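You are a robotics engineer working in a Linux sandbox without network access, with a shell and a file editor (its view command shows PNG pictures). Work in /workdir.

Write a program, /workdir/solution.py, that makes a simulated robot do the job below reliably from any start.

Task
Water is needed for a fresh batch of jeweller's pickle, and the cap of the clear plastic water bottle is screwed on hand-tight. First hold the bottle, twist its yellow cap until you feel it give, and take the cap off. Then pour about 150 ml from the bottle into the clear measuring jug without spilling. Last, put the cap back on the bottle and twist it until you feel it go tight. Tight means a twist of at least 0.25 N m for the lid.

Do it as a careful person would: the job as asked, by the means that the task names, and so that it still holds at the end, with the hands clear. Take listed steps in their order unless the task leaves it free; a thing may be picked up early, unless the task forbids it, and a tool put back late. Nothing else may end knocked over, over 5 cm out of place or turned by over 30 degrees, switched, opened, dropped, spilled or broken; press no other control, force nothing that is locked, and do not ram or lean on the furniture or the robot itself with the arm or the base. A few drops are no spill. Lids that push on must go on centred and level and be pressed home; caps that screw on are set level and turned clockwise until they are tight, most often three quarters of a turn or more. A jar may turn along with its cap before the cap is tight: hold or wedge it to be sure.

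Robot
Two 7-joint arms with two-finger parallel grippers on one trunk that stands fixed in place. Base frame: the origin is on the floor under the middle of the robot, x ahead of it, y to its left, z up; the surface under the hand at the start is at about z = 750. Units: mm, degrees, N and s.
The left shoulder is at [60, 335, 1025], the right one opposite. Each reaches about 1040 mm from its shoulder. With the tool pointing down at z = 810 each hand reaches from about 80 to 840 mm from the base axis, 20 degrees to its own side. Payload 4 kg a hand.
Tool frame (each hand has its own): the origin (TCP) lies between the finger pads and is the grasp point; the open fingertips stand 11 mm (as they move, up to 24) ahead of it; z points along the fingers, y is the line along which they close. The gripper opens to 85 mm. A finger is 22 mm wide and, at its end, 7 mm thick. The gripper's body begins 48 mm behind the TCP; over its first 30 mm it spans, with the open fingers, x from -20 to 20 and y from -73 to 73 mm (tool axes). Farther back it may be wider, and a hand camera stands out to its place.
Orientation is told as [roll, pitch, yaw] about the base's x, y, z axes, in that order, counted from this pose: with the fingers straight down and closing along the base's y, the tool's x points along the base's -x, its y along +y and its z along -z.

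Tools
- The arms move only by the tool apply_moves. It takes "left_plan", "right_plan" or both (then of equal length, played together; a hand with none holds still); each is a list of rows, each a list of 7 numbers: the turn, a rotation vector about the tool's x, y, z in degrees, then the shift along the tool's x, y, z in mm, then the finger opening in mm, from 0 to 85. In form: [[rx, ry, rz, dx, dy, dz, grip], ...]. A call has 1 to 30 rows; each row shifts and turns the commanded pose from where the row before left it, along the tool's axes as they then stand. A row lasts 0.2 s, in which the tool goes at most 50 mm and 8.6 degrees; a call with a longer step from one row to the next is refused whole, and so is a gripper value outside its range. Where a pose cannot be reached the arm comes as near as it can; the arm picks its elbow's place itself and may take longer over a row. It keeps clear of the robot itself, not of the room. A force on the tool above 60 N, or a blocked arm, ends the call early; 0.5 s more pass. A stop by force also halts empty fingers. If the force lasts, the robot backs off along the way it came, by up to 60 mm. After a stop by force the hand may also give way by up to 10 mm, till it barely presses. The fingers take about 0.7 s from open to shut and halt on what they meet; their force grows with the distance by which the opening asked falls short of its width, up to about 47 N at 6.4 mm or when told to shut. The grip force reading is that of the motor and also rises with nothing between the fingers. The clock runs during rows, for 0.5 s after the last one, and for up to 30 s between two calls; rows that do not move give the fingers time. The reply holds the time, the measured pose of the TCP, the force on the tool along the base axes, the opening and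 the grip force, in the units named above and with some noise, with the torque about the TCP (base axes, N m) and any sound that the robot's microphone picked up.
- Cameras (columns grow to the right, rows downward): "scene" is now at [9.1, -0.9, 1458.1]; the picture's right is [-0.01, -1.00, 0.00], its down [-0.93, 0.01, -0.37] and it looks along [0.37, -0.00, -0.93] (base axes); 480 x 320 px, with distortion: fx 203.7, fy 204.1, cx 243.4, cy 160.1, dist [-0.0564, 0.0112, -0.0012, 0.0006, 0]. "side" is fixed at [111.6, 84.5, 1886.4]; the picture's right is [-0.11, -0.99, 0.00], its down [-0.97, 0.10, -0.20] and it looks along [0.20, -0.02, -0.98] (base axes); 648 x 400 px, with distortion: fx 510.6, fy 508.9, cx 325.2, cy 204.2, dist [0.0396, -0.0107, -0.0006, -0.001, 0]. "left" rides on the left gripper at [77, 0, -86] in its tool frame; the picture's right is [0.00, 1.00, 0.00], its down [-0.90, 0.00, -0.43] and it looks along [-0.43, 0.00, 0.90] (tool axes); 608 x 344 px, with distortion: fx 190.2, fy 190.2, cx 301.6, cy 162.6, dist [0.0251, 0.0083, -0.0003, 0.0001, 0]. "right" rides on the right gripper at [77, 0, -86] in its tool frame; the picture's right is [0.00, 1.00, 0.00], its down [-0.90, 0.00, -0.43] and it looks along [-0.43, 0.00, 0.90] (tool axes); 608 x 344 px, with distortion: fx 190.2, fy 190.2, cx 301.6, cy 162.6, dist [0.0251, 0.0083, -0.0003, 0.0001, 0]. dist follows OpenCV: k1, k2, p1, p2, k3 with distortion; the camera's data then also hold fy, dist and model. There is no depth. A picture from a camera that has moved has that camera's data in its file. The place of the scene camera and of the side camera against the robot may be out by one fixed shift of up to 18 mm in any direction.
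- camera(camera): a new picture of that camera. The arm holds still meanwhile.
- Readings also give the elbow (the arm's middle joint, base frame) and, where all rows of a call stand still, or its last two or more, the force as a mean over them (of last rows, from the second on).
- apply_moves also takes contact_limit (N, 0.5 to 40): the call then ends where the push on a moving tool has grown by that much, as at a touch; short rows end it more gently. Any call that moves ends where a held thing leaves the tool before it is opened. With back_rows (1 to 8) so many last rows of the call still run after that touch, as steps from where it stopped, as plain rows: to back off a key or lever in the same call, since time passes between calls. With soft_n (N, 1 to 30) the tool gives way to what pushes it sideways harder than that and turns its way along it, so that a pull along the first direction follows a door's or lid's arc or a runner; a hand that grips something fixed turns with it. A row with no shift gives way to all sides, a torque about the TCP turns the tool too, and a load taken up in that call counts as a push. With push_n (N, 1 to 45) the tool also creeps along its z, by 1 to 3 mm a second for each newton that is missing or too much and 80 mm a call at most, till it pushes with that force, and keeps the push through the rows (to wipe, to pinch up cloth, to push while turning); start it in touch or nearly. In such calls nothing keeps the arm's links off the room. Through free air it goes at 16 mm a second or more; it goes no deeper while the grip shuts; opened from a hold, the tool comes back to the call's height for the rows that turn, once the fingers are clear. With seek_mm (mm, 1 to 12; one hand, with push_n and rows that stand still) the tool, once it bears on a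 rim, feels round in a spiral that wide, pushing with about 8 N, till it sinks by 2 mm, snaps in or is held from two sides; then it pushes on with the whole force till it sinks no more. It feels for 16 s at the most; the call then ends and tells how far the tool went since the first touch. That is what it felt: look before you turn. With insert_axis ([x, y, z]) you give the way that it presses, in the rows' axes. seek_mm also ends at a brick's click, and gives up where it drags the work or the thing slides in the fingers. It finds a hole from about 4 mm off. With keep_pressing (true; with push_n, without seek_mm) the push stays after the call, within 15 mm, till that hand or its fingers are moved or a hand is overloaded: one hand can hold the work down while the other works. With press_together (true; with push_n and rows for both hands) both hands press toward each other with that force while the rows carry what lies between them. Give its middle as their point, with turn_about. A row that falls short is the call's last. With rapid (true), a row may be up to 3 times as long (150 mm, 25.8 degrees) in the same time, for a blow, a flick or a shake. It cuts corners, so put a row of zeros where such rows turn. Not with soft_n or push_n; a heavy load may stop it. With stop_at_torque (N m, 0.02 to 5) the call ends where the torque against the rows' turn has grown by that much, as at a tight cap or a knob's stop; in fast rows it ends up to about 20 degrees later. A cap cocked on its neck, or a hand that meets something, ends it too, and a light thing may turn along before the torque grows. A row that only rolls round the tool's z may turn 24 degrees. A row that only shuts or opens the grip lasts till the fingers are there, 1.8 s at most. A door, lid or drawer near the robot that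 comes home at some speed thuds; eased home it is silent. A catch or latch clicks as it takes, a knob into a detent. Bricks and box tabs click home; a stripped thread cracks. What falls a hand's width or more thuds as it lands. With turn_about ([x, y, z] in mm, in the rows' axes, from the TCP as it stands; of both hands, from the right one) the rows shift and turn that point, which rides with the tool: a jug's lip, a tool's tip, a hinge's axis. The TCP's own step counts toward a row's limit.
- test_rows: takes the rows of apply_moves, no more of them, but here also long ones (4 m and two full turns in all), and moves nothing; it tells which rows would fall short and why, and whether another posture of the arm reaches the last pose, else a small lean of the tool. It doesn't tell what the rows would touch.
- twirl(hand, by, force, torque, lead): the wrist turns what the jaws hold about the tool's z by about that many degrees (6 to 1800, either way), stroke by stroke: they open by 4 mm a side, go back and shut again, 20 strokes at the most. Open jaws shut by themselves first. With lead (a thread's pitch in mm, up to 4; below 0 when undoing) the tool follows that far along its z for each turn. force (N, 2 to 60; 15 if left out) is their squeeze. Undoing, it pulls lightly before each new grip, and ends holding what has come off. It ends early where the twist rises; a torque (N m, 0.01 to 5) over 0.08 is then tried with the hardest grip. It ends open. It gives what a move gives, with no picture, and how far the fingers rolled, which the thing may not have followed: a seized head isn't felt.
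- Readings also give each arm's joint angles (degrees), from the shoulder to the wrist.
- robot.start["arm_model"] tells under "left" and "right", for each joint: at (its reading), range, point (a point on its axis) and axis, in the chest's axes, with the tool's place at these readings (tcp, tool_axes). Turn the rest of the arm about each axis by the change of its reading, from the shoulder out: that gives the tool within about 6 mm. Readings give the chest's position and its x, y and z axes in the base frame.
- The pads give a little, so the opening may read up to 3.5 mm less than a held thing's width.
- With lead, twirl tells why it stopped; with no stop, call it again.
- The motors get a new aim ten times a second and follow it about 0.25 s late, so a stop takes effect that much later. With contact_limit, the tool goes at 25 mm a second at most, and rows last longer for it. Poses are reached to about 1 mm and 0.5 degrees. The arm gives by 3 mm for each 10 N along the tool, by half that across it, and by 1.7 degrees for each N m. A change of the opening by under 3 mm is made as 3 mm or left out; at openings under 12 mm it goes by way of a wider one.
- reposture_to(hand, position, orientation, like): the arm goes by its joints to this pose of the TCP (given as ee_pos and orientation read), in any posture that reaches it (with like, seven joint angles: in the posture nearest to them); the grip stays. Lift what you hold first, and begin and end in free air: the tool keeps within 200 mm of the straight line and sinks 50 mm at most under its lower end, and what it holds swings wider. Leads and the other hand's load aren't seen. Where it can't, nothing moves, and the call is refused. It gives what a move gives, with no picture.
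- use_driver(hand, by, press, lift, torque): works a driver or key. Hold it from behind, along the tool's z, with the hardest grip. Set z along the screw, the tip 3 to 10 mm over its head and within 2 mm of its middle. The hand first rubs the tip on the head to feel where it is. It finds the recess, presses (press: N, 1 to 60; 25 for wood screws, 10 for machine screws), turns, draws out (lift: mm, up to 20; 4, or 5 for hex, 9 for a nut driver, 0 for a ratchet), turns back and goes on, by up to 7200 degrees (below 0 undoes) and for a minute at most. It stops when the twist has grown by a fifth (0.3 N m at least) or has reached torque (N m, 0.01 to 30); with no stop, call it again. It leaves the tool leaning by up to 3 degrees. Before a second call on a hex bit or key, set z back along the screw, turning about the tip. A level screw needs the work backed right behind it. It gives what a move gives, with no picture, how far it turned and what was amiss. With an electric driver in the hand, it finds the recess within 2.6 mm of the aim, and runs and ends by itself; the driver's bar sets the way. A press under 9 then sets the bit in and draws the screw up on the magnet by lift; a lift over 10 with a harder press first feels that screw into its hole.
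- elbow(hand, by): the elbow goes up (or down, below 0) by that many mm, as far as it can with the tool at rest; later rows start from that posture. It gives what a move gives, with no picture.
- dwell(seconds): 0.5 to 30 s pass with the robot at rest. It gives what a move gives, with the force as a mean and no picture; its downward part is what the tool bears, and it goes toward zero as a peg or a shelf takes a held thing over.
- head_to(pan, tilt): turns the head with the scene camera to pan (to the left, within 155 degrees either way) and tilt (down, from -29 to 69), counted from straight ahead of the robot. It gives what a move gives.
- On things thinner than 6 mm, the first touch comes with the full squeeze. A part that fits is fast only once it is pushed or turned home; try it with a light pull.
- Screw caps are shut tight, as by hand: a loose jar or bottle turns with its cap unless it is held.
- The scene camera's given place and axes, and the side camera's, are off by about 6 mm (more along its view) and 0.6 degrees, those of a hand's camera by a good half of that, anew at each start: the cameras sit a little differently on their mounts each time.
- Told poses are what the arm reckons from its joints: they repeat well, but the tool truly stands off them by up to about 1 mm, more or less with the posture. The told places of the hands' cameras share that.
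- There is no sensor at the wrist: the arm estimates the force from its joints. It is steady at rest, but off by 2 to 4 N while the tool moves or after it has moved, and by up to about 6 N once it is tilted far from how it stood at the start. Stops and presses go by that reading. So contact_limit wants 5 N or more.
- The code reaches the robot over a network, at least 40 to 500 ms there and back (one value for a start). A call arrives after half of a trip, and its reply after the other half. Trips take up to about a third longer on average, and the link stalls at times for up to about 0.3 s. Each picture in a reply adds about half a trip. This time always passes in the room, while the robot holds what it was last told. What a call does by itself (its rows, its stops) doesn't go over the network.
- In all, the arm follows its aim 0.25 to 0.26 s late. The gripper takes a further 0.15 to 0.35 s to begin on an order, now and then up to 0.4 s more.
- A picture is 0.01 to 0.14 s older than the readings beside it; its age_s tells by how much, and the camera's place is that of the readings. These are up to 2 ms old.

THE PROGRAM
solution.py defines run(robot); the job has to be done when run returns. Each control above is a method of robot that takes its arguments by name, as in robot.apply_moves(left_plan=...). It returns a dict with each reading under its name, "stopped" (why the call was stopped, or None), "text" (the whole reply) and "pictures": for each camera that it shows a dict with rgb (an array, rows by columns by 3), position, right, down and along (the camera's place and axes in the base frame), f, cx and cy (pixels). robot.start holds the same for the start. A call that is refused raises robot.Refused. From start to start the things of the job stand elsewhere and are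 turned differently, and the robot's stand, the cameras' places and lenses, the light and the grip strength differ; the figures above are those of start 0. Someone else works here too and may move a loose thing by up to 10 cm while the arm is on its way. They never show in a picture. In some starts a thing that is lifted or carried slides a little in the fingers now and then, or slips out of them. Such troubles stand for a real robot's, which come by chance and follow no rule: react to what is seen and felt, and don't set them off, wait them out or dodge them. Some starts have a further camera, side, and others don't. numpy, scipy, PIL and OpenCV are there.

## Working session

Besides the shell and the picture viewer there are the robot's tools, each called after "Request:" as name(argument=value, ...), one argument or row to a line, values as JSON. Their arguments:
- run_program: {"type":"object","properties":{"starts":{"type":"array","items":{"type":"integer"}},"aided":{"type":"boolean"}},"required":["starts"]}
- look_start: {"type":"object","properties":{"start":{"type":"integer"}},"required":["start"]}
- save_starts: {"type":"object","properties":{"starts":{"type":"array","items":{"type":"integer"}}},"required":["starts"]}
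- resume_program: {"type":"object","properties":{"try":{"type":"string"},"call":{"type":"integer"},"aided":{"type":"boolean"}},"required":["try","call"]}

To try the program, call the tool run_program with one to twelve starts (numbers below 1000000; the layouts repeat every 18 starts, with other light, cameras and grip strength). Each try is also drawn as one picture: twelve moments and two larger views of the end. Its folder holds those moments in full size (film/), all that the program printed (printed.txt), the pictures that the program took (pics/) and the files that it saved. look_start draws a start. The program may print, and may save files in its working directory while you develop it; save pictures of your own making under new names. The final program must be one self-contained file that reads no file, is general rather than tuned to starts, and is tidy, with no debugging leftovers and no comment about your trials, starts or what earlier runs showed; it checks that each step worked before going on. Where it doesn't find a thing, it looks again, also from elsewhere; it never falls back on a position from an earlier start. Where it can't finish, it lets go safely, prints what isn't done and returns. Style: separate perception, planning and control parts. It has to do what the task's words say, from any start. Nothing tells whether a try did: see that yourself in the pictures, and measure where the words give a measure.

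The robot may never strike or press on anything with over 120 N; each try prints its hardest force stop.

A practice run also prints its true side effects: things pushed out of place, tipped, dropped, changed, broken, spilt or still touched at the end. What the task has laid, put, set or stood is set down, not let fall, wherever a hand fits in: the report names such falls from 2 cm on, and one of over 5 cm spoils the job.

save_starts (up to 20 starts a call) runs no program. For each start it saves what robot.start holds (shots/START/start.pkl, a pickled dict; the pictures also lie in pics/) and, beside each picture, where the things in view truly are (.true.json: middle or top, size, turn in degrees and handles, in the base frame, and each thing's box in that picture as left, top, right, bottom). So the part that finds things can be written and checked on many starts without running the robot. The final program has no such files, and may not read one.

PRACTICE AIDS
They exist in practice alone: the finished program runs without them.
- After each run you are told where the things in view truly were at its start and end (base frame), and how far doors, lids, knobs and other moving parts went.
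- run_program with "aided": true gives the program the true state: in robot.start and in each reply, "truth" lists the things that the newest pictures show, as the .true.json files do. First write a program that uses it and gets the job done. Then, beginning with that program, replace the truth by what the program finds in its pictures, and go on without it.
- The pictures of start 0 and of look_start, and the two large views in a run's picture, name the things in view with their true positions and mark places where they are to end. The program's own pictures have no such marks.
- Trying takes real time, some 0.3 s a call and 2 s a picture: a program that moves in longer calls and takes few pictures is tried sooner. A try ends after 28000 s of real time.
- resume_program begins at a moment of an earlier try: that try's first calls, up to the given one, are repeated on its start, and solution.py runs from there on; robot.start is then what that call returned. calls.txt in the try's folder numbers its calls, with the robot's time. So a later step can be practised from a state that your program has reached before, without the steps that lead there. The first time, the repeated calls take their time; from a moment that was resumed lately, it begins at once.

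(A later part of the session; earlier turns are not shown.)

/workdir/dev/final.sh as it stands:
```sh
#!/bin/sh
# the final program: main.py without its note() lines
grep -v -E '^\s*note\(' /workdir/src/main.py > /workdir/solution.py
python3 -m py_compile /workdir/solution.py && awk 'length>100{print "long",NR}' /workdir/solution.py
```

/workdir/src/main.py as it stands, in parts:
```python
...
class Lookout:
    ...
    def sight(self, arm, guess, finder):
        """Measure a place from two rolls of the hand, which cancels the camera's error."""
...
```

```bash
cd /workdir; sed -n 420,940p src/main.py
```

```text
    steps = [np.arange(-half, half + 1.0, 5.0) for half in span]
    places = np.asarray(middle) + grid(*steps)
    score = sum(ndimage.maximum_filter(jug_likeness(view, places), 3) for view in views)
    score = ndimage.uniform_filter(score, 3) / len(views)
    best = np.unravel_index(np.argmax(score), score.shape)
    return places[best], score[best]


def water_level(view, foot):
    """Height of the water in the upright bottle, and the contrast of its surface's outline."""
    away = foot - view.origin
    arc = heading(np.degrees(np.arctan2(away[1], away[0])) + np.arange(-125.0, 126.0, 5.0))
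    levels = np.arange(15.0, 175.0, 0.5)
    radii = np.interp(levels, INSIDE_HEIGHTS, INSIDE_RADII)
    rims = foot + levels[:, None, None] * UP + radii[:, None, None] * arc
    pixels = view.project(rims)
    outward = view.project(rims + arc) - pixels
    outward /= np.linalg.norm(outward, axis=-1, keepdims=True) + 1e-9
    step = sum(-np.sign(margin) / 2 * view.sample(view.water_tint, pixels + margin * outward)
               for margin in (-2.0, -1.0, 1.0, 2.0))
    contrast = ndimage.gaussian_filter1d(np.clip(step, -0.08, 0.08).mean(-1), 2.0)
    best = np.argmax(contrast)
    return levels[best], contrast[best]


class Inspection(NamedTuple):
    """What the left camera shows of the open bottle; the slide is in the tool's axes."""
    volume: float
    slide: np.ndarray

    @property
    def has_slid(self):
        return np.hypot(self.slide[0] / 1.4, self.slide[2] / 3.0) > 1.0


class TableMap:
    """How tall things may be on each spot of the table, carved out of several views.

    The thing that is to be handled, at the given place, is left out.
    """

    CELL = 5.0
    CORNER = np.array([-100.0, -750.0])
    LEVELS = (170.0, 130.0, 85.0, 45.0, 0.0)
    TALLEST = 200.0

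    def __init__(self, views, place):
        self.places = self.CORNER + self.CELL * grid(np.arange(180), np.arange(310))
        seeds = self.places[distance(self.places, place) < 170.0]
        self.heights = np.full(self.places.shape[:2], self.TALLEST)
        for view in views:
            bare = view.bare_table(seeds)
            for level in self.LEVELS:
                seen = view.sample(bare, view.project(lifted(self.places, TABLE + level))) > 0.5
                self.heights[seen] = np.minimum(self.heights[seen], level)
        edge = self._front_edge(place)
        self.heights[distance(self.places, place) < BOTTLE_RADIUS + 25.0] = 0.0
        self.bare = ndimage.binary_closing(self.heights == 0.0, np.ones((4, 4)))
        self.bare[:edge] = False
        self.heights[self.bare] = 0.0
        self._clear_front(edge)

    def _front_edge(self, place):
        """The row at which the table ends, on the way from a place toward the robot."""
        row, column = self._cells(np.asarray(place))
        shares = (self.heights[:row + 1, max(column - 70, 0):column + 30] == 0.0).mean(-1)
        inside = np.flatnonzero(shares >= 0.7 * shares.max())[-1]
        return np.flatnonzero(np.append(True, shares[:inside] < 0.4 * shares.max()))[-1]

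    def _clear_front(self, edge):
        """Nothing stands before the table's front edge, nor beside its front strip."""
        on_table = np.flatnonzero(self.bare.sum(0) > 15)
        if len(on_table):
            self.heights[:edge + 4] = 0.0
            self.heights[:edge + 30, on_table[-1] - 3:] = 0.0

    def add(self, place, radius, height):
        covered = distance(self.places, place[:2]) < radius
        self.heights[covered] = np.maximum(self.heights[covered], height)
        self.bare[covered] = False

    def _cells(self, points):
        cells = np.rint((points[..., :2] - self.CORNER) / self.CELL).astype(int)
        return tuple(np.moveaxis(np.clip(cells, 0, np.array(self.heights.shape) - 1), -1, 0))

    def is_bare(self, points):
        return self.bare[self._cells(points)]

    def is_free(self, points):
        return self.heights[self._cells(points)] <= points[..., 2] - TABLE


# ======================================================================================
# Planning
# ======================================================================================

def wrist_reach(side, pose):
    return distance(pose.position - HAND_LENGTH * pose.rotation[:, 2], SHOULDER[side])


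def joint_angles(side, pose, flipped=False):
    """The posture with the elbow on top; flipped chooses the wrist's other branch."""
    reach = pose.position - HAND_LENGTH * pose.rotation[:, 2] - SHOULDER[side]
    span = np.clip(np.linalg.norm(reach), UPPER_ARM - FOREARM + 1, UPPER_ARM + FOREARM - 1)
    bend = np.arccos((span ** 2 - UPPER_ARM ** 2 - FOREARM ** 2) / (2 * UPPER_ARM * FOREARM))
    rise = np.arctan2(FOREARM * np.sin(bend), UPPER_ARM + FOREARM * np.cos(bend))
    swing = np.degrees(np.arctan2(reach[1], reach[0]))
    lean = np.degrees(np.arctan2(np.hypot(reach[0], reach[1]), reach[2]) - rise)
    forearm = turn(UP, swing) @ turn((0, 1, 0), lean + np.degrees(bend))
    hand = forearm.T @ pose.rotation @ turn(UP, 180.0)
    twist = np.degrees(np.arctan2(hand[1, 2], hand[0, 2]))
    nod = np.degrees(np.arccos(np.clip(hand[2, 2], -1.0, 1.0)))
    roll = np.degrees(np.arctan2(hand[2, 1], -hand[2, 0]))
    if flipped:
        twist, nod, roll = wrap(twist + 180.0), -nod, wrap(roll + 180.0)
    sign = 1.0 if side == "left" else -1.0
    return np.array([-sign * swing, lean, 0.0, np.degrees(bend), sign * twist, nod, sign * roll])


def tool_pose(side, angles):
    """The pose that the joint angles give."""
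    sign = 1.0 if side == "left" else -1.0
    q1, q2, q3, q4, q5, q6, q7 = angles
    upper = turn(UP, -sign * q1) @ turn((0, 1, 0), q2)
    fore = upper @ turn(UP, sign * q3) @ turn((0, 1, 0), q4)
    hand = fore @ turn(UP, sign * q5) @ turn((0, 1, 0), q6) @ turn(UP, sign * q7 + 180.0)
    links = UPPER_ARM * upper + FOREARM * fore + HAND_LENGTH * hand
    return Pose(SHOULDER[side] + links[:, 2], hand)


def strain(side, poses):
    """By how many degrees the joints leave their easy ranges in poses with a flipped wrist."""
    bend, twist, nod, roll = np.abs([joint_angles(side, pose, True)[3:] for pose in poses]).T
    excess = (bend - 125.0, 50.0 - bend, twist - 115.0, 28.0 - nod, nod - 105.0, roll - 110.0)
    return sum(max(values.max(), 0.0) for values in excess)


def overhead_pose(side, place, height, wrist=0.0):
    """Fingers straight down over a place, rolled so that the last joint stands at wrist."""
    pose = Pose(point(place, height), FINGERS_DOWN)
    sign = 1.0 if side == "left" else -1.0
    return pose.rolled(sign * (wrist - joint_angles(side, pose)[6]))


def side_grip(position, azimuth, pitch):
    """A hand that points along an azimuth and down by a pitch, with its camera on top."""
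    sine, cosine = np.sin(np.radians(pitch)), np.cos(np.radians(pitch))
    along, top = heading(azimuth) * cosine - UP * sine, heading(azimuth) * sine + UP * cosine
    return Pose(position, np.column_stack([top, np.cross(along, top), along]))


def body_grip(place, azimuth):
    """The left hand round the standing bottle."""
    return side_grip(point(place, TABLE + BODY_GRIP_HEIGHT), azimuth, BODY_GRIP_PITCH)


def approach_pose(grip, back, up):
    """A side grip, drawn back on the level and raised."""
    level = point(grip.rotation[:, 2], 0.0)
    return grip.shifted(up * UP - back * level / np.linalg.norm(level))


APPROACH = ((110.0, 150.0), (75.0, 75.0), (40.0, 15.0))  # back and up from the grip
FOOT_IN_TOOL = body_grip((0.0, 0.0), 0.0).to_tool(TABLE * UP)


def hand_surface(margin, faces):
    """Points on the hand's back (face -1), on its camera's side (face 1) or on both."""
    return np.array([[face * thickness, share * (width + margin), -behind]
                     for behind, width, thickness in HAND_OUTLINE
                     for share in (-1.0, -0.5, 0.0, 0.5, 1.0) for face in faces])


def plan_work_place(table, bottle, jug):
    """The place nearest to the bottle where both hands can work on it, and the grip's azimuth."""
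    steps = np.arange(-300.0, 301.0, 10.0)
    places = (bottle + grid(steps, steps)).reshape(-1, 2)
    places = places[distance(places, SHOULDER["right"][:2]) < 620.0]
    stays = distance(places, bottle) < 1.0
    disc = np.concatenate([radius * CIRCLE[::2, :2] for radius in (0.0, 25.0, 50.0)])
    fits = stays | (distance(places, jug) > 190.0)
    for share in np.linspace(0.2, 1.0, 9):
        passed = bottle + share * (places - bottle)
        fits &= stays | (table.is_bare(passed[:, None] + disc).all(-1)
                         & (distance(passed, jug) > min(160.0, distance(bottle, jug) - 5.0)))
    places, stays = places[fits], stays[fits]
    options = []
    for azimuth in np.arange(-115.0, -54.0, 5.0):
        grip = body_grip((0.0, 0.0), azimuth)
        good = np.ones(len(places), bool)
        for back, up in APPROACH + ((0.0, 0.0),):
            pose = approach_pose(grip, back, up)
            hand = lifted(places, 0.0)[:, None] + pose.to_base(hand_surface(10.0, (-1,)))
            good &= table.is_free(hand).all(-1)
            good &= (distance(hand[..., :2], jug) > 110.0).all(-1)
            good &= wrist_reach("left", pose.shifted(lifted(places, 0.0))) > 280.0
        cost = distance(places, bottle) + 100.0 * ~stays + abs(azimuth + 90.0)
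        options += [(value, azimuth, place) for value, place in zip(cost[good], places[good])]
    if not options:
        return None
    _, azimuth, place = min(options, key=lambda option: option[0])
    return place, azimuth


def add_work_place(table, grip, jug):
    """Enter the jug, the bottle and the left hand that holds it in a map."""
    table.add(jug, JUG_HANDLE_REACH, JUG_RIM[1] + 10.0)
    for behind, width, _ in HAND_OUTLINE:
        height = MOUTH_HEIGHT + 20.0 if behind < 50 else TRAVEL_HEIGHT - TABLE
        table.add(grip.to_base((0.0, 0.0, -behind)), width + 10.0, height)
    return table


def blockage(table, positions, rotation):
    """How many points of a hand would meet something if it came down to each of the positions."""
    outline = np.concatenate([hand_surface(0.0, (-1, 1)), CAMERA_OUTLINE])
    return (~table.is_free(positions[..., None, :] + outline @ rotation.T)).sum(-1)


def plan_cap_rest(table, bottle, rotation):
    """The right hand's pose for laying the cap on a roomy spot near the bottle, or None."""
    steps = np.arange(-300.0, 301.0, 10.0)
    places = (bottle + grid(steps, steps)).reshape(-1, 2)
    reach = distance(places, SHOULDER["right"][:2])
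    places = places[(reach > 300.0) & (reach < 620.0) & (places[:, 1] < bottle[1])]
    radii = np.arange(0.0, 81.0, 10.0)
    bare = table.is_bare(places[:, None, None] + radii[:, None, None] * CIRCLE[:, :2]).all(-1)
    room = 10.0 * np.cumprod(bare, -1).sum(-1) - 10.0
    options = []
    for roll in (0.0, 45.0, -45.0, 90.0, 135.0):
        rolled = rotation @ turn(UP, roll)
        good = (room >= 30.0) & (blockage(table, lifted(places, CAP_REST_HEIGHT), rolled) == 0)
        cost = distance(places, bottle) - 2.0 * room + 0.2 * abs(roll)
        options += [(value, Pose(point(place, CAP_REST_HEIGHT), rolled))
                    for value, place in zip(cost[good], places[good])]
    return min(options, key=lambda option: option[0])[1] if options else None


def plan_cap_pick(table, place):
    """The right hand round a cap on the table, rolled to where it has the most room."""
    poses = [overhead_pose("right", place, CAP_REST_HEIGHT, wrist)
             for wrist in (65.0, 35.0, 95.0, 5.0, 125.0, -25.0, -55.0, -85.0)]
    return min(poses, key=lambda pose: blockage(table, *pose))


def plan_cap_turn(table, neck):
    """The right hand level round a cap that stands on the mouth, with room for half a roll."""
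    def cost(grip):
        roll = joint_angles("right", grip, True)[6]
        return (5.0 * blockage(table, *grip.rolled(180.0)) + max(10.0 - abs(roll), 0.0)
                + strain("right", [grip, approach_pose(grip, 60.0, 0.0)]))

    return min((side_grip(point(neck, CAP_TURN_HEIGHT) - 8.0 * heading(azimuth), azimuth, 0.5)
                for azimuth in np.arange(75.0, 136.0, 5.0)), key=cost)


def standby_pose(jug):
    """Where the right hand keeps out of the left one's way, with the jug in its view."""
    place = np.clip(jug[0], 280.0, 400.0), np.clip(jug[1] - 190.0, -620.0, -230.0)
    return Pose(point(place, TABLE + 330.0), FINGERS_DOWN).rolled(180.0)


SLICE = 0.5
SLICE_HEIGHTS = np.arange(INSIDE_HEIGHTS[0] + SLICE / 2, MOUTH_HEIGHT, SLICE)
SLICE_RADII = np.interp(SLICE_HEIGHTS, INSIDE_HEIGHTS, INSIDE_RADII)


def volume_below(level):
    volumes = np.cumsum(np.pi * SLICE_RADII ** 2) * SLICE / 1000.0
    return np.interp(level, SLICE_HEIGHTS + SLICE / 2, volumes)


def volume_kept(tilt):
    """What the open bottle can hold at a tilt from upright."""
    sine, cosine = np.sin(np.radians(tilt)), np.cos(np.radians(tilt))
    floor = SLICE_HEIGHTS * cosine - SLICE_RADII * sine
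    surface = floor[SLICE_HEIGHTS > 150.0].max()
    wet = np.arccos(np.clip(1.0 - (surface - floor) / (SLICE_RADII * sine), -1.0, 1.0))
    return (SLICE_RADII ** 2 * (wet - np.sin(wet) * np.cos(wet))).sum() * SLICE / 1000.0


def tilt_keeping(volume):
    """The tilt at which the open bottle just holds a volume."""
    volume = np.clip(volume, volume_kept(104.0), volume_kept(20.0))
    return optimize.brentq(lambda tilt: volume_kept(tilt) - volume, 19.0, 105.0)


class Dosing:
    """Chooses the tilts that pour the dose, and learns from the levels that they leave."""

    LAG = 2.0  # the water stops this many degrees before its surface reaches the lip
    FIRST_SHARE = 0.7

    def __init__(self, full):
        self.full = self.left = full
        self.lags = [self.LAG]

    @property
    def poured(self):
        return self.full - self.left

    def next_tilts(self):
        """The tilt at which the water starts to run, and the tilt to go to; rather too little."""
        aim = DOSE if self.poured > 0.0 else self.FIRST_SHARE * DOSE
        lag = min(self.lags[-1], np.mean(self.lags))
        return tilt_keeping(self.left) + lag, tilt_keeping(self.full - aim) + lag

    def learn(self, tilt, volume):
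        """Take in a reading after a tilt, as far as it is believable."""
        if volume is not None:
            self.lags.append(np.clip(tilt - tilt_keeping(volume), self.LAG - 1.2, self.LAG + 1.2))
        self.left = min(self.left, volume_kept(tilt - self.lags[-1]))


class Pouring:
    """Poses of the left hand that roll the bottle onto one finger, with its lip over the jug."""

    LIP_SETBACK = 18.0
    FLOOR = TABLE + JUG_RIM[1] + 12.0
    SLIDE_MARGIN = 22.0

    def __init__(self, jug, azimuth):
        self.jug = jug
        self.upright = body_grip((0.0, 0.0), azimuth).rotation
        self.forward = heading(azimuth - 90.0)
        foot = self.upright @ FOOT_IN_TOOL
        self.lip = foot + MOUTH_HEIGHT * UP + MOUTH_RADIUS * self.forward
        heel = foot - self.SLIDE_MARGIN * UP + BOTTLE_RADIUS * self.forward
        knuckles = [self.upright @ (0.0, side, -50.0) for side in (-68.0, 68.0)]
        self.extremes = np.array([heel] + knuckles)

    def pose(self, tilt):
        tip = turn(np.cross(UP, self.forward), tilt)
        position = point(self.jug, 0.0) - self.LIP_SETBACK * self.forward - tip @ self.lip
        height = self.FLOOR - (self.extremes @ tip.T)[:, 2].min()
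        return Pose(point(position, height), tip @ self.upright)

    def tilt_of(self, pose):
        return np.linalg.norm(turn_between(self.upright, pose.rotation))

    def path(self, start, end, step):
        count = int(abs(end - start) / step) + 1
        return [self.pose(tilt) for tilt in np.linspace(start, end, count + 1)[1:]]


def plan_pouring(jug):
    """The way to pour that is easiest on the left arm's joints."""
    def cost(azimuth):
        poses = map(Pouring(jug, azimuth).pose, range(0, 101, 10))
        return strain("left", poses) + 0.1 * abs(azimuth + 95.0)

    return Pouring(jug, min(np.arange(-135.0, -74.0, 5.0), key=cost))


def carry_path(start, end):
    """A level way for the left hand between two upright poses, bowed away from its shoulder."""
    swing = turn_between(start.rotation, end.rotation)
    path = []
    for share in np.linspace(0.0, 1.0, 13)[1:-1]:
        pose = Pose(start.position + share * (end.position - start.position),
                    start.rotation @ turn(swing, share))
        while wrist_reach("left", pose) < 285.0:
            pose = pose.shifted((4.0, 0.0, 3.0))
        path.append(pose)
    return path + [end]


# ======================================================================================
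# Control
# ======================================================================================

class Link:
    """The robot with its newest readings."""

    def __init__(self, robot):
        self.robot = robot
        self.readings = dict(robot.start)
        self.aims = {}  # the commanded poses, where they are known to differ from the measured ones

    def call(self, control, **arguments):
        try:
            reply = getattr(self.robot, control)(**arguments)
        except self.robot.Refused as refusal:
            raise Trouble(f"the robot refused {control}: {refusal}") from refusal
        self.readings.update(reply)
        if reply.get("stopped") or "push_n" in arguments:
            self.aims.clear()
        return reply

    def look(self, camera):
        return View(self.call("camera", camera=camera)["pictures"][camera])


class Arm:
    """One arm, commanded by poses in the base frame."""

    def __init__(self, link, side):
        self.link, self.side = link, side
        self.opening = OPEN

    def reading(self, name):
        return np.array(self.link.readings[f"{self.side}_{name}"], float)

    @property
    def pose(self):
        rotation = Rotation.from_euler("xyz", self.reading("orientation"), degrees=True)
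        return Pose(self.reading("ee_pos"), rotation.as_matrix() @ FINGERS_DOWN)

    @property
    def aim(self):
        return self.link.aims.get(self.side) or self.pose

    def look(self):
        return self.link.look(self.side)

    def play(self, steps, **limits):
        """Play rows of turns and shifts; True if a limit or an obstacle stopped them."""
        aim = self.aim
        for step in np.array(steps, float):
            aim = Pose(aim.to_base(step[3:]), aim.rotation @ turn(step[:3], 1.0))
        self.link.aims[self.side] = aim
        rows = [[*map(float, step), self.opening] for step in steps]
        for first in range(0, len(rows), 30):
            plan = {f"{self.side}_plan": rows[first:first + 30]}
            if self.link.call("apply_moves", **plan, **limits)["stopped"]:
                return True
        return False

    def follow(self, path, speed=35.0, spin=6.0, **limits):
        """Pass through poses at up to speed mm and spin degrees a row; True if stopped."""
        steps, last = [], self.aim
        for pose in path:
            shift, swing = pose.position - last.position, turn_between(last.rotation, pose.rotation)
            count = int(max(np.linalg.norm(shift) / speed, np.linalg.norm(swing) / spin)) + 1
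            for index in range(count):
                rotation = last.rotation @ turn(swing, index / count)
                steps.append([*(swing / count), *(shift @ rotation / count)])
            last = pose
        return self.play(steps, **limits)

    def go(self, *path, **pace):
        """Move through free air and check the arrival."""
        if not self.follow(path, **pace) and not self.is_at(path[-1]):
            self.link.aims.pop(self.side)
            self.follow(path[-1:], **pace)
        if not self.is_at(path[-1]):
            raise Trouble(f"the {self.side} hand did not get to {path[-1].position.round()}")

    def is_at(self, pose):
        return (distance(self.pose.position, pose.position) < 4.0
                and np.linalg.norm(turn_between(self.pose.rotation, pose.rotation)) < 2.5)

    def _reposture(self, pose, like):
        angles = Rotation.from_matrix(pose.rotation @ FINGERS_DOWN).as_euler("xyz", degrees=True)
        self.link.call("reposture_to", hand=self.side, position=pose.position.tolist(),
                       orientation=angles.tolist(), like=like.tolist())
        self.link.aims[self.side] = pose

    def swing_to(self, pose, flipped=False):
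        """Go by the joints to a pose in free air, in stages if the robot finds no way at once."""
        start, goal = self.reading("joint angles"), joint_angles(self.side, pose, flipped)
        try:
            self._reposture(pose, goal)
        except Trouble:
            floor = min(self.pose.position[2], pose.position[2])
            for share in (0.3, 0.7):
                like = start + share * (goal - start)
                stage = tool_pose(self.side, like)
                self._reposture(stage.at_height(max(stage.position[2], floor)), like)
            self._reposture(pose, goal)
        if not self.is_at(pose):
            self.link.aims.pop(self.side)
            self.go(pose)

    def hover(self, place, height, wrist=0.0):
        self.swing_to(overhead_pose(self.side, place, height, wrist))

    def rise_to(self, height, **pace):
        if self.pose.position[2] < height:
            self.go(self.aim.at_height(height), **pace)

    def lower_to(self, pose):
        """Lower what the hand holds to where it should stand; True if it was felt to land."""
        self.follow([pose.shifted(-8.0 * UP)], speed=2.0, contact_limit=6.0)
        return self.pose.position[2] > pose.position[2] - 5.0

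    def jaws(self, opening):
        self.opening = float(opening)
        self.rest(1)

    def holds(self, width):
        return 0.94 < self.reading("width") / width < 1.12 and self.reading("grip_force") > 6.0

    def shut_on(self, width):
        """Feel for a thing of about that width, and grip it hard only if it is there."""
        for opening in (0.9 * width, 0.0):
            self.jaws(opening)
            if not self.holds(width):
                return False
        return True

    def rest(self, rows, **limits):
        self.play(np.zeros((rows, 6)), **limits)


class Lookout:
    """Finds the jug and the bottle, and keeps the views that show the table as it now is."""

    def __init__(self, link):
        self.link = link
        self.views = [View(picture) for picture in link.readings["pictures"].values()]
        self.jug = None
        self.jug_marks = {}  # by camera: where and how clearly it sees the jug from afar

    def look(self, camera):
        self.views.append(self.link.look(camera))
        return self.views[-1]

    def look_anew(self, arm, spots):
        """Forget the old views, and look from the head and from above each of the spots."""
        self.views = []
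```

```bash
cd /workdir; sed -n 940,1494p src/main.py
```

```text
        self.views = []
        for spot in spots:
            self.look("scene")
            arm.hover(spot, TRAVEL_HEIGHT)
            self.look(arm.side)

    def find_jug(self, arm):
        """Measure the jug from above, confirm it from afar, and leave the arm at standby."""
        self.link.call("head_to", pan=0.0, tilt=62.0)
        self.look("scene")
        for spots in ((), JUG_SPOTS, JUG_SPOTS[::-1]):
            if spots:
                self.look_anew(arm, spots)
            guess, _ = best_jug_place(self.views, *JUG_AREA)
            arm.hover(guess, LOOK_HEIGHT + 30.0)
            self.jug, support = best_jug_place([self.look(arm.side)], guess, (130.0, 130.0))
            arm.swing_to(standby_pose(self.jug))
            marks = {camera: best_jug_place([self.look(camera)], self.jug, (30.0, 30.0))
                     for camera in (arm.side, "scene")}
            self.jug_marks = {name: mark for name, mark in marks.items() if mark[1] > JUG_SUPPORT}
            note("jug", guess, self.jug, support, list(marks.values()))
            if self.jug_marks and support > 0.8 * JUG_SUPPORT:
                return
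        raise Trouble("the jug was not found")

    def jug_is_in_place(self):
        """Whether a camera that saw the jug from afar still sees it at the same place."""
        for camera, (place, support) in self.jug_marks.items():
            now = best_jug_place([self.link.look(camera)], place, (5.0, 5.0))[1]
            note("jug check", camera, now, support)
            if now > 0.7 * support:
                return True
        return False

    def sight(self, arm, guess, finder):
        """Measure a place from two rolls of the hand, which cancels the camera's error."""
        places, rolls = [], []
        for wrist in (65.0, -65.0, 65.0, -65.0, 130.0, 0.0, -130.0):
            arm.hover(guess, LOOK_HEIGHT, wrist)
            place = finder(self.look(arm.side), guess)
            note("seen", arm.side, place)
            if place is None:
                continue
            if distance(place, guess) > 25.0:
                guess, places, rolls = place, [], []
                continue
            roll = arm.pose.rotation[:2, :2]
            if places and abs(np.linalg.det(roll - rolls[-1])) > 1.0:
                error = np.linalg.solve(roll - rolls[-1], place - places[-1])
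                note("sighted", arm.side, place - roll @ error, error)
                if np.linalg.norm(error) < 14.0:
                    return place - roll @ error
            places.append(place)
            rolls.append(roll)
        return None

    def find_cap(self, arm, band, spots):
        """The place of the cap, shut on the bottle or loose as the band tells, or None."""
        for sweep in ((), spots, spots[::-1]):
            if sweep:
                self.look_anew(arm, sweep)
            for guess in cap_candidates(self.views, band)[:2]:
                place = self.sight(arm, guess, partial(cap_near, band=band))
                if place is not None:
                    return place
        return None


class BottleHand(Arm):
    """The left hand: it holds the bottle, reads its water and tips it."""

    def __init__(self, link):
        super().__init__(link, "left")
        self.grip = None  # the pose round the standing bottle, while the hand is there
        self.ring = None  # where the camera sees the neck's ring in a good grip
        self.pouring = None  # set while the bottle is off the table

    @property
    def bottle(self):
        return self.grip.to_base(FOOT_IN_TOOL)[:2]

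    @property
    def tilt(self):
        axis = self.pose.rotation @ -FOOT_IN_TOOL / BODY_GRIP_HEIGHT
        return np.degrees(np.arccos(np.clip(axis[2], -1.0, 1.0)))

    def shift_bottle(self, start, end):
        """Carry the shut bottle by its cap, just clear of the table; False if that fails."""
        grip = overhead_pose(self.side, start, CAP_GRIP_HEIGHT, -65.0)
        self.opening = 60.0
        self.swing_to(grip.at_height(LOOK_HEIGHT))
        self.go(grip.shifted(30.0 * UP))
        seen = cap_near(self.look(), start)
        done = (seen is not None and distance(seen, start) < 12.0
                and not self.follow([grip], speed=5.0, contact_limit=10.0)
                and self.shut_on(CAP_WIDTH))
        if done:
            there = Pose(point(end, CAP_GRIP_HEIGHT), grip.rotation)
            done = not (self.follow([grip.shifted(9.0 * UP)], speed=3.0)
                        or self.follow([there.shifted(9.0 * UP)], speed=15.0))
            self.lower_to(self.aim.at_height(CAP_GRIP_HEIGHT))
        self.jaws(60.0)
        self.rise_to(LOOK_HEIGHT)
        return done

    def take(self, place, azimuth):
        """Grip the bottle from its side; False if it is not at the place."""
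        grip = body_grip(place, azimuth)
        self.opening = OPEN
        self.rise_to(TRAVEL_HEIGHT)
        self.swing_to(approach_pose(grip, *APPROACH[0]).at_height(TRAVEL_HEIGHT), flipped=True)
        self.grip = grip
        for back, up in APPROACH:
            self.go(approach_pose(grip, back, up), speed=20.0)
            if not cap_is_at(self.look(), place):
                break
        else:
            if (not self.follow([grip], speed=5.0, contact_limit=10.0)
                    and self.shut_on(BOTTLE_WIDTH)):
                return True
        self.withdraw()
        return False

    def withdraw(self):
        """Let the bottle go, and leave by the way of the approach."""
        if self.grip is not None:
            self.jaws(OPEN)
            poses = [approach_pose(self.grip, back, up) for back, up in APPROACH[::-1]]
            path = [pose for pose in poses if pose.position[2] > self.pose.position[2] - 2.0]
            self.go(*path, poses[-1].at_height(TRAVEL_HEIGHT), speed=20.0)
            self.grip = None

    def inspect(self):
        """The water in the upright open bottle, if it shows, and the bottle's slide in the hand."""
        for _ in range(3):
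            self.rest(5)
            view, pose = self.look(), self.pose
            foot = pose.to_base(FOOT_IN_TOOL)
            offset = band_offset(view, RING, foot)
            if offset is not None:
                if self.ring is None:
                    self.ring = offset @ pose.rotation
                level, contrast = water_level(view, foot + offset)
                note("level", level, contrast, volume_below(level), offset @ pose.rotation - self.ring)
                volume = volume_below(level) if contrast > WATER_CONTRAST else None
                return Inspection(volume, offset @ pose.rotation - self.ring)
        raise Trouble("the bottle's neck is out of sight")

    def regrip(self):
        """Let the bottle stand free, and take it again as it was held at first."""
        self.jaws(OPEN)
        self.follow([self.grip], speed=3.0, contact_limit=10.0)
        slide = self.inspect().slide + (0.0, 0.0, BODY_GRIP_DRAG)
        shift = point(self.grip.rotation @ slide, 0.0)
        self.grip = self.grip.shifted(shift)
        if (np.linalg.norm(shift) > 30.0 or self.follow([self.grip], speed=3.0, contact_limit=10.0)
                or not self.shut_on(BOTTLE_WIDTH)):
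            raise Trouble("the bottle could not be gripped again")
        self.ring = None
        self.inspect()

    def carry(self, *path, speed=20.0):
        """Move the upright bottle; False if it has not stayed in the fingers."""
        return not self.follow(path, speed=speed, spin=4.0) and self.holds(BOTTLE_WIDTH)

    def lift(self, pouring):
        """Bring the bottle upright over the jug; returns what it saw on the way, None at a slip."""
        self.pouring = pouring
        upright = pouring.pose(0.0)
        above = self.grip.at_height(upright.position[2])
        if not (self.carry(self.grip.shifted(10.0 * UP), speed=4.0) and self.carry(above)):
            return None
        seen = self.inspect()
        return [seen, self.inspect()] if self.carry(*carry_path(above, upright)) else None

    def tip(self, tilt, rate):
        """Tip the bottle over the jug by rate degrees a row."""
        self.go(*self.pouring.path(self.pouring.tilt_of(self.aim), tilt, rate))

    def pour_down_to(self, onset, tilt):
        """Tip gently through the water's onset, creep up to the tilt and let the stream run out."""
        self.tip(onset - 4.0, 1.5)
        self.tip(tilt - 0.7, 0.4)
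        lag = tilt - 0.7 - self.tilt
        self.tip(tilt + np.clip(lag, -0.6, 1.0), 0.4)
        self.link.call("dwell", seconds=4.0)
        reached = self.tilt
        note("tilt", tilt, lag, reached)
        self.tip(tilt - 12.0, 2.0)
        self.tip(0.0, 4.0)
        return reached

    def put_down(self):
        """Stand the bottle on its place, and mend the grip if it has slid."""
        if self.pouring is None:
            return
        if self.tilt > 5.0:
            self.tip(0.0, 4.0)
        above, low = self.grip.at_height(self.aim.position[2]), self.grip.shifted(30.0 * UP)
        if self.reading("width") < RING.radius:
            self.jaws(OPEN)
            if not self.is_at(above):
                self.grip, self.pouring = self.aim, None
                raise Trouble("the bottle has slipped out of the fingers")
        if not self.is_at(above):
            self.go(*carry_path(self.aim, above), speed=20.0, spin=4.0)
        if self.holds(BOTTLE_WIDTH) and above.position[2] > low.position[2]:
            self.carry(low)
        self.follow([self.grip], speed=2.0, contact_limit=8.0)
        self.pouring = None
        if not self.holds(BOTTLE_WIDTH) or self.inspect().has_slid:
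            self.regrip()

    def read_volume(self):
        """The water that is left, read with the bottle upright in a good grip."""
        seen = self.inspect()
        if seen.has_slid or seen.volume is None:
            self.put_down()
            seen = self.inspect()
        return seen.volume


class CapHand(Arm):
    """The right hand: it takes the cap off, lays it aside, and screws it on again."""

    STROKE = 130.0
    TIGHTENING_STROKE = 90.0
    GAP = 46.0  # the opening round the cap

    def __init__(self, link):
        super().__init__(link, "right")
        self.aloft = False  # whether it has lifted the cap off the neck or the table
        self.cap_depth = None  # how far ahead of the TCP the camera saw the cap's top before that
        self.upside_down = False  # how the cap looked when it was last held over the neck

    @property
    def carries_cap(self):
        return self.aloft and self.holds(CAP_WIDTH)

    @property
    def twist(self):
        """The clockwise torque on the cap as both arms feel it, with their offset."""
        return (self.reading("moment")[2] - self.link.readings["left_moment"][2]) / 2

    def screw(self, angle, rate, **limits):
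        """Turn the cap along its thread; clockwise is positive."""
        count = int(np.ceil(abs(angle) / rate))
        step = [0.0, 0.0, angle / count, 0.0, 0.0, angle / count * CAP_LEAD / 360.0]
        return self.play([step] * count, **limits)

    def take(self, grip):
        """Come down on the cap from above; True if it is then in the fingers."""
        self.opening = self.GAP
        self.swing_to(grip.at_height(LOOK_HEIGHT))
        if not self.follow([grip.shifted(25.0 * UP)], speed=12.0):
            self.follow([grip], speed=5.0, contact_limit=10.0)
        return self.pose.position[2] < grip.position[2] + 4.0 and self.shut_on(CAP_WIDTH)

    def regrip(self, back, rise=0.0):
        """Let the cap go, roll back and rise as given, and grip it again."""
        self.jaws(self.GAP)
        count = int(abs(back) / 16.0) + 1
        self.play([[0.0, 0.0, back / count, 0.0, 0.0, -rise / count]] * count)
        if not self.shut_on(CAP_WIDTH):
            raise Trouble("the cap is no longer on the neck")

    def take_off(self, place):
        """Twist the cap till it gives, unscrew it stroke by stroke, and lift it off the neck."""
        if not self.take(overhead_pose(self.side, place, CAP_GRIP_HEIGHT, -self.STROKE / 2)):
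            raise Trouble("the cap was not gripped")
        idle = self.twist
        for turned in np.arange(25.0, self.STROKE, 25.0):
            self.screw(-25.0, 2.0)
            note("loosen", turned, self.twist - idle)
            if idle - self.twist < LOOSE_TORQUE:
                break
        else:
            raise Trouble("the cap did not give")
        self.screw(turned - self.STROKE, 8.0)
        for stroke in range(6):
            self.regrip(self.STROKE)
            self.screw(-self.STROKE, 8.0)
            if stroke and self._lifts_off():
                return
        raise Trouble("the cap did not come off")

    def _lifts_off(self):
        """Pull lightly; False if the thread still holds the cap."""
        seat = self.aim
        self.cap_depth = held_cap_depth(self.look(), self.pose)
        stopped = self.follow([seat.shifted(14.0 * UP)], speed=2.0, contact_limit=10.0)
        if stopped and self.holds(CAP_WIDTH):
            self.follow([seat], speed=2.0)
            return False
        self.aloft = True
        return True

    def lay_down(self, rest):
        """Lay the cap on the table; where no table is felt, the hand keeps it."""
        path = [rest.at_height(self.aim.position[2]), rest.shifted(20.0 * UP)]
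        if not self.follow(path, speed=12.0) and self.lower_to(rest):
            self.withdraw()
        self.clear_off()

    def pick_up(self, grip):
        """Take the loose cap and lift it higher than the neck; at a miss, rise again."""
        if not self.take(grip):
            self.withdraw()
            return
        self.cap_depth = held_cap_depth(self.look(), self.pose)
        self.aloft = True
        self.follow([grip.at_height(CAP_GRIP_HEIGHT + 22.0)], speed=12.0)

    def set_on(self, neck):
        """Lower the cap over the neck, and grip it there by its wall alone; False if that fails."""
        above = overhead_pose(self.side, neck, CAP_GRIP_HEIGHT + 22.0, self.STROKE / 2)
        if not self.carries_cap or self.follow([above], speed=12.0):
            return False
        view = self.look()
        depth = held_cap_depth(view, self.pose)
        self.upside_down = depth is not None and held_cap_is_hollow(view, self.pose, depth)
        slide = 0.0 if None in (depth, self.cap_depth) else self.cap_depth - depth
        if slide > CAP_SLIDE_LIMIT:
            return False
        sunk = CAP_GRIP_HEIGHT + CAP_SUNK - slide
        self.follow([above.at_height(sunk + 6.0)], speed=4.0, contact_limit=6.0)
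        self.follow([above.at_height(sunk - 9.0)], speed=1.0, contact_limit=6.0)
        self.rest(4, push_n=5.0)
        note("set on", slide, self.pose.position[2] - sunk)
        on_rim = self.pose.position[2] > sunk - 2.0
        if on_rim and not self.upside_down:
            self.rest(4, push_n=8.0, seek_mm=5.0)
            note("sought", self.pose.position[2] - sunk, self.pose.position - above.position)
            on_rim = self.pose.position[2] > sunk
        if on_rim or not self.carries_cap:
            self.follow([self.aim.at_height(above.position[2])], speed=4.0)
            return False
        self.aloft = False
        if abs(slide) > 2.5:
            self.regrip(0.0, CAP_GRIP_HEIGHT + 2.0 - self.pose.position[2])
        return True

    def turn_over(self, grip):
        """Stand the cap on the mouth, turn it over from the side, and take it from above again."""
        top = self.aim.at_height(CAP_GRIP_HEIGHT + 3.0)
        self.lower_to(top)
        self.withdraw()
        beside = approach_pose(grip, 60.0, 0.0)
        self.swing_to(beside.at_height(TRAVEL_HEIGHT), flipped=True)
        stopped = self.follow([beside, grip], speed=5.0, contact_limit=10.0)
        if not stopped and self.shut_on(CAP_WIDTH):
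            raised = grip.shifted(25.0 * UP)
            roll = np.copysign(90.0, self.reading("joint angles")[6])
            self.follow([raised], speed=4.0)
            self.follow([raised.rolled(roll), raised.rolled(2 * roll)], spin=8.0)
            self.lower_to(self.aim.at_height(CAP_TURN_HEIGHT))
            beside = beside.rolled(2 * roll)
        self.jaws(self.GAP)
        self.go(beside, beside.at_height(TRAVEL_HEIGHT), speed=12.0)
        self.pick_up(top)

    def tighten(self):
        """Screw the cap down till it binds, and binds again at once; returns how far it turned."""
        total, bound = 0.0, False
        for _ in range(10):
            start, bound_before = self.aim, bound
            bound = self.screw(self.TIGHTENING_STROKE, 3.0, stop_at_torque=TIGHT_TORQUE)
            turned = turn_between(start.rotation, self.aim.rotation)[2]
            total += turned
            note("stroke", total, bound)
            if bound and bound_before and turned < 10.0 and self.holds(CAP_WIDTH):
                return total
            self.regrip(-turned, CAP_GRIP_HEIGHT + 1.0 - self.pose.position[2])
        raise Trouble("the cap did not go tight")

    def withdraw(self):
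        self.jaws(self.GAP)
        self.aloft = False
        self.rise_to(LOOK_HEIGHT, speed=20.0)

    def clear_off(self):
        """Rise clear of everything, with open fingers unless they carry the cap."""
        if self.carries_cap:
            self.follow([self.aim.at_height(LOOK_HEIGHT)], speed=12.0)
        elif self.opening != self.GAP or self.pose.position[2] < LOOK_HEIGHT - 5.0:
            self.withdraw()


class Job:
    """The steps of the job."""

    def __init__(self, robot):
        link = Link(robot)
        self.lookout, self.left, self.right = Lookout(link), BottleHand(link), CapHand(link)
        self.home = None  # where the bottle stood, if it had to be moved
        self.cap = None  # where the loose cap was laid

    def hold_bottle(self):
        """Grip the bottle from its side, after moving it to where there is room if need be."""
        self.lookout.find_jug(self.right)
        for retry in range(5):
            if retry:
                self.left.rise_to(TRAVEL_HEIGHT)
                self.lookout.look_anew(self.left, BOTTLE_SPOTS)
            bottle = self.lookout.find_cap(self.left, CAP, BOTTLE_SPOTS)
            if bottle is None:
                raise Trouble("the bottle was not found")
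            plan = plan_work_place(TableMap(self.lookout.views, bottle), bottle, self.lookout.jug)
            note("work place", plan)
            if plan is not None:
                place, azimuth = plan
                if distance(place, bottle) > 1.0:
                    self.home = bottle
                    shifted = self.left.shift_bottle(bottle, place)
                    place = self.lookout.sight(self.left, place, cap_near) if shifted else None
                if place is not None and self.left.take(place, azimuth):
                    return
        raise Trouble("the bottle could not be gripped")

    def map_round(self, place):
        """The table's map for the right hand, while the left one holds the standing bottle."""
        return add_work_place(TableMap(self.lookout.views, place), self.left.grip, self.lookout.jug)

    def lay_cap_aside(self):
        """Lay the cap on the table; where there is no room, the hand keeps it."""
        if self.right.carries_cap:
            bottle = self.left.bottle
            rest = plan_cap_rest(self.map_round(bottle), bottle, self.right.pose.rotation)
            note("cap rest", rest and rest.position)
            if rest is not None:
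                self.cap = rest.position[:2]
                self.right.lay_down(rest)
        self.right.clear_off()

    def fetch_cap(self):
        """Pick the loose cap up from where it now lies."""
        guess = self.left.bottle if self.cap is None else self.cap
        place = self.lookout.sight(self.right, guess, partial(cap_near, band=LOOSE_CAP))
        if place is None:
            self.lookout.look_anew(self.right, CAP_SPOTS[:1])
            place = self.lookout.find_cap(self.right, LOOSE_CAP, CAP_SPOTS)
        if place is None:
            raise Trouble("the cap was not found")
        self.right.pick_up(plan_cap_pick(self.map_round(place), place))

    def uncap(self):
        """Hold the bottle, take its cap off and lay it aside."""
        self.hold_bottle()
        cap = self.lookout.sight(self.right, self.left.bottle, cap_near)
        if cap is None:
            raise Trouble("the right hand did not find the cap")
        self.right.take_off(cap)
        self.lay_cap_aside()

    def bring_over_jug(self):
        """Have the bottle over the jug in a safe grip; returns what was seen of it on the way."""
        if not self.lookout.jug_is_in_place():
            self.left.put_down()
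            self.lookout.views = []
            self.lookout.find_jug(self.right)
        if self.left.pouring is not None:
            return []
        for tolerance in BOTTLE_SLIDE_LIMITS:
            seen = self.left.lift(plan_pouring(self.lookout.jug))
            if seen and np.linalg.norm(seen[-1].slide) < tolerance:
                return seen
            self.left.put_down()
        raise Trouble("the bottle keeps slipping in the fingers")

    def pour(self):
        """Pour most of the dose, learn from it how the bottle pours, then pour the rest."""
        self.park_right()
        seen = [self.left.inspect(), *self.bring_over_jug()]
        volumes = [each.volume for each in seen if each.volume and not each.has_slid]
        if not volumes:
            raise Trouble("the water's level was not seen")
        dosing = Dosing(np.median(volumes))
        for _ in range(6):
            self.bring_over_jug()
            onset, tilt = dosing.next_tilts()
            self.left.tip(onset - 15.0, 4.0)
            if not self.lookout.jug_is_in_place():
                continue
            reached = self.left.pour_down_to(onset, tilt)
            dosing.learn(reached, self.left.read_volume())
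            note("poured", dosing.poured, "corr", dosing.lags[-1])
            if dosing.poured > DOSE - DOSE_TOLERANCE:
                break
        if abs(dosing.poured - DOSE) > 3.0 * DOSE_TOLERANCE:
            raise Trouble(f"{dosing.poured:.0f} ml were poured")
        print(f"Poured about {dosing.poured:.0f} ml.")

    def recap(self):
        """Stand the bottle down, and screw the cap on; a cap that is cocked is set on anew."""
        self.left.put_down()
        if not self.left.holds(BOTTLE_WIDTH):
            raise Trouble("the bottle is not held")
        for _ in range(5):
            neck = self.lookout.sight(self.right, self.left.bottle, neck_near)
            if neck is None:
                raise Trouble("the bottle's neck was not found")
            if not self.right.carries_cap:
                self.fetch_cap()
            if self.right.set_on(neck):
                turned = self.right.tighten()
                if turned > LEAST_TURN:
                    print(f"The cap went tight after {turned:.0f} degrees.")
                    return
                self.right.withdraw()
                self.right.take_off(neck)
            if self.right.carries_cap and self.right.upside_down:
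                self.right.turn_over(plan_cap_turn(self.map_round(neck), neck))
            else:
                self.lay_cap_aside()
        raise Trouble("the cap did not go on straight")

    def let_go(self):
        """Set down what the hands hold, and take them away."""
        for step in (self.left.put_down, self.lay_cap_aside, self.park_right, self.left.withdraw):
            with suppress(Trouble):
                step()

    def park_right(self):
        if self.lookout.jug is not None:
            self.right.swing_to(standby_pose(self.lookout.jug))

    def put_back(self, place):
        """Return the shut bottle to where it stood, if it was moved far."""
        if self.home is not None and distance(place, self.home) > 45.0:
            with suppress(Trouble):
                place = self.lookout.sight(self.left, place, cap_near)
                if place is not None:
                    self.left.shift_bottle(place, self.home)


def attempt(step, what):
    """Do a step; where it fails, tell what is left undone."""
    try:
        step()
    except Trouble as trouble:
        print(f"Not done: {what} ({trouble})")
        return False
    return True


def run(robot):
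    job = Job(robot)
    shut_at = None
    if attempt(job.uncap, "taking the cap off, pouring and capping"):
        attempt(job.pour, "pouring the water")
        if attempt(job.recap, "screwing the cap on"):
            shut_at = job.left.bottle
    job.let_go()
    if shut_at is not None:
        job.put_back(shut_at)
```

```bash
cd /workdir/src && python3 - <<'EOF'
s=open('main.py').read()
a='''        for _ in range(5):
            neck = self.lookout.sight(self.right, self.left.bottle, neck_near)'''
assert s.count(a)==1
s=s.replace(a,a.replace('range(5)','range(8)'))
open('main.py','w').write(s)
EOF
cd /workdir && sh dev/final.sh; grep -n "note" solution.py; python3 -m pyflakes solution.py 2>&1 | head; cp solution.py dev/final_019.py; wc -l solution.py; cd dev && timeout 500 python3 mock.py 2>&1 | tail -5
```

```text
python3.13: No module named pyflakes
1478 solution.py
{'bottle_lost': 1} calls 65 jug 0 spilt 0 cap table -120 foot [ 374. -210.  750.] hands [(1130, 85), (1080, 46)] unfired []
Not done: taking the cap off, pouring and capping (the jug was not found)
{'no_jug': 1} calls 30 jug 0 spilt 0 cap on 270 foot [300. 150. 750.] hands [(1141, 85), (1080, 46)] unfired ['no_jug']
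Not done: taking the cap off, pouring and capping (the bottle was not found)
{'no_bottle': 1} calls 20 jug 0 spilt 0 cap on 270 foot [300. 150. 750.] hands [(1130, 85), (1080, 46)] unfired ['no_bottle']
```

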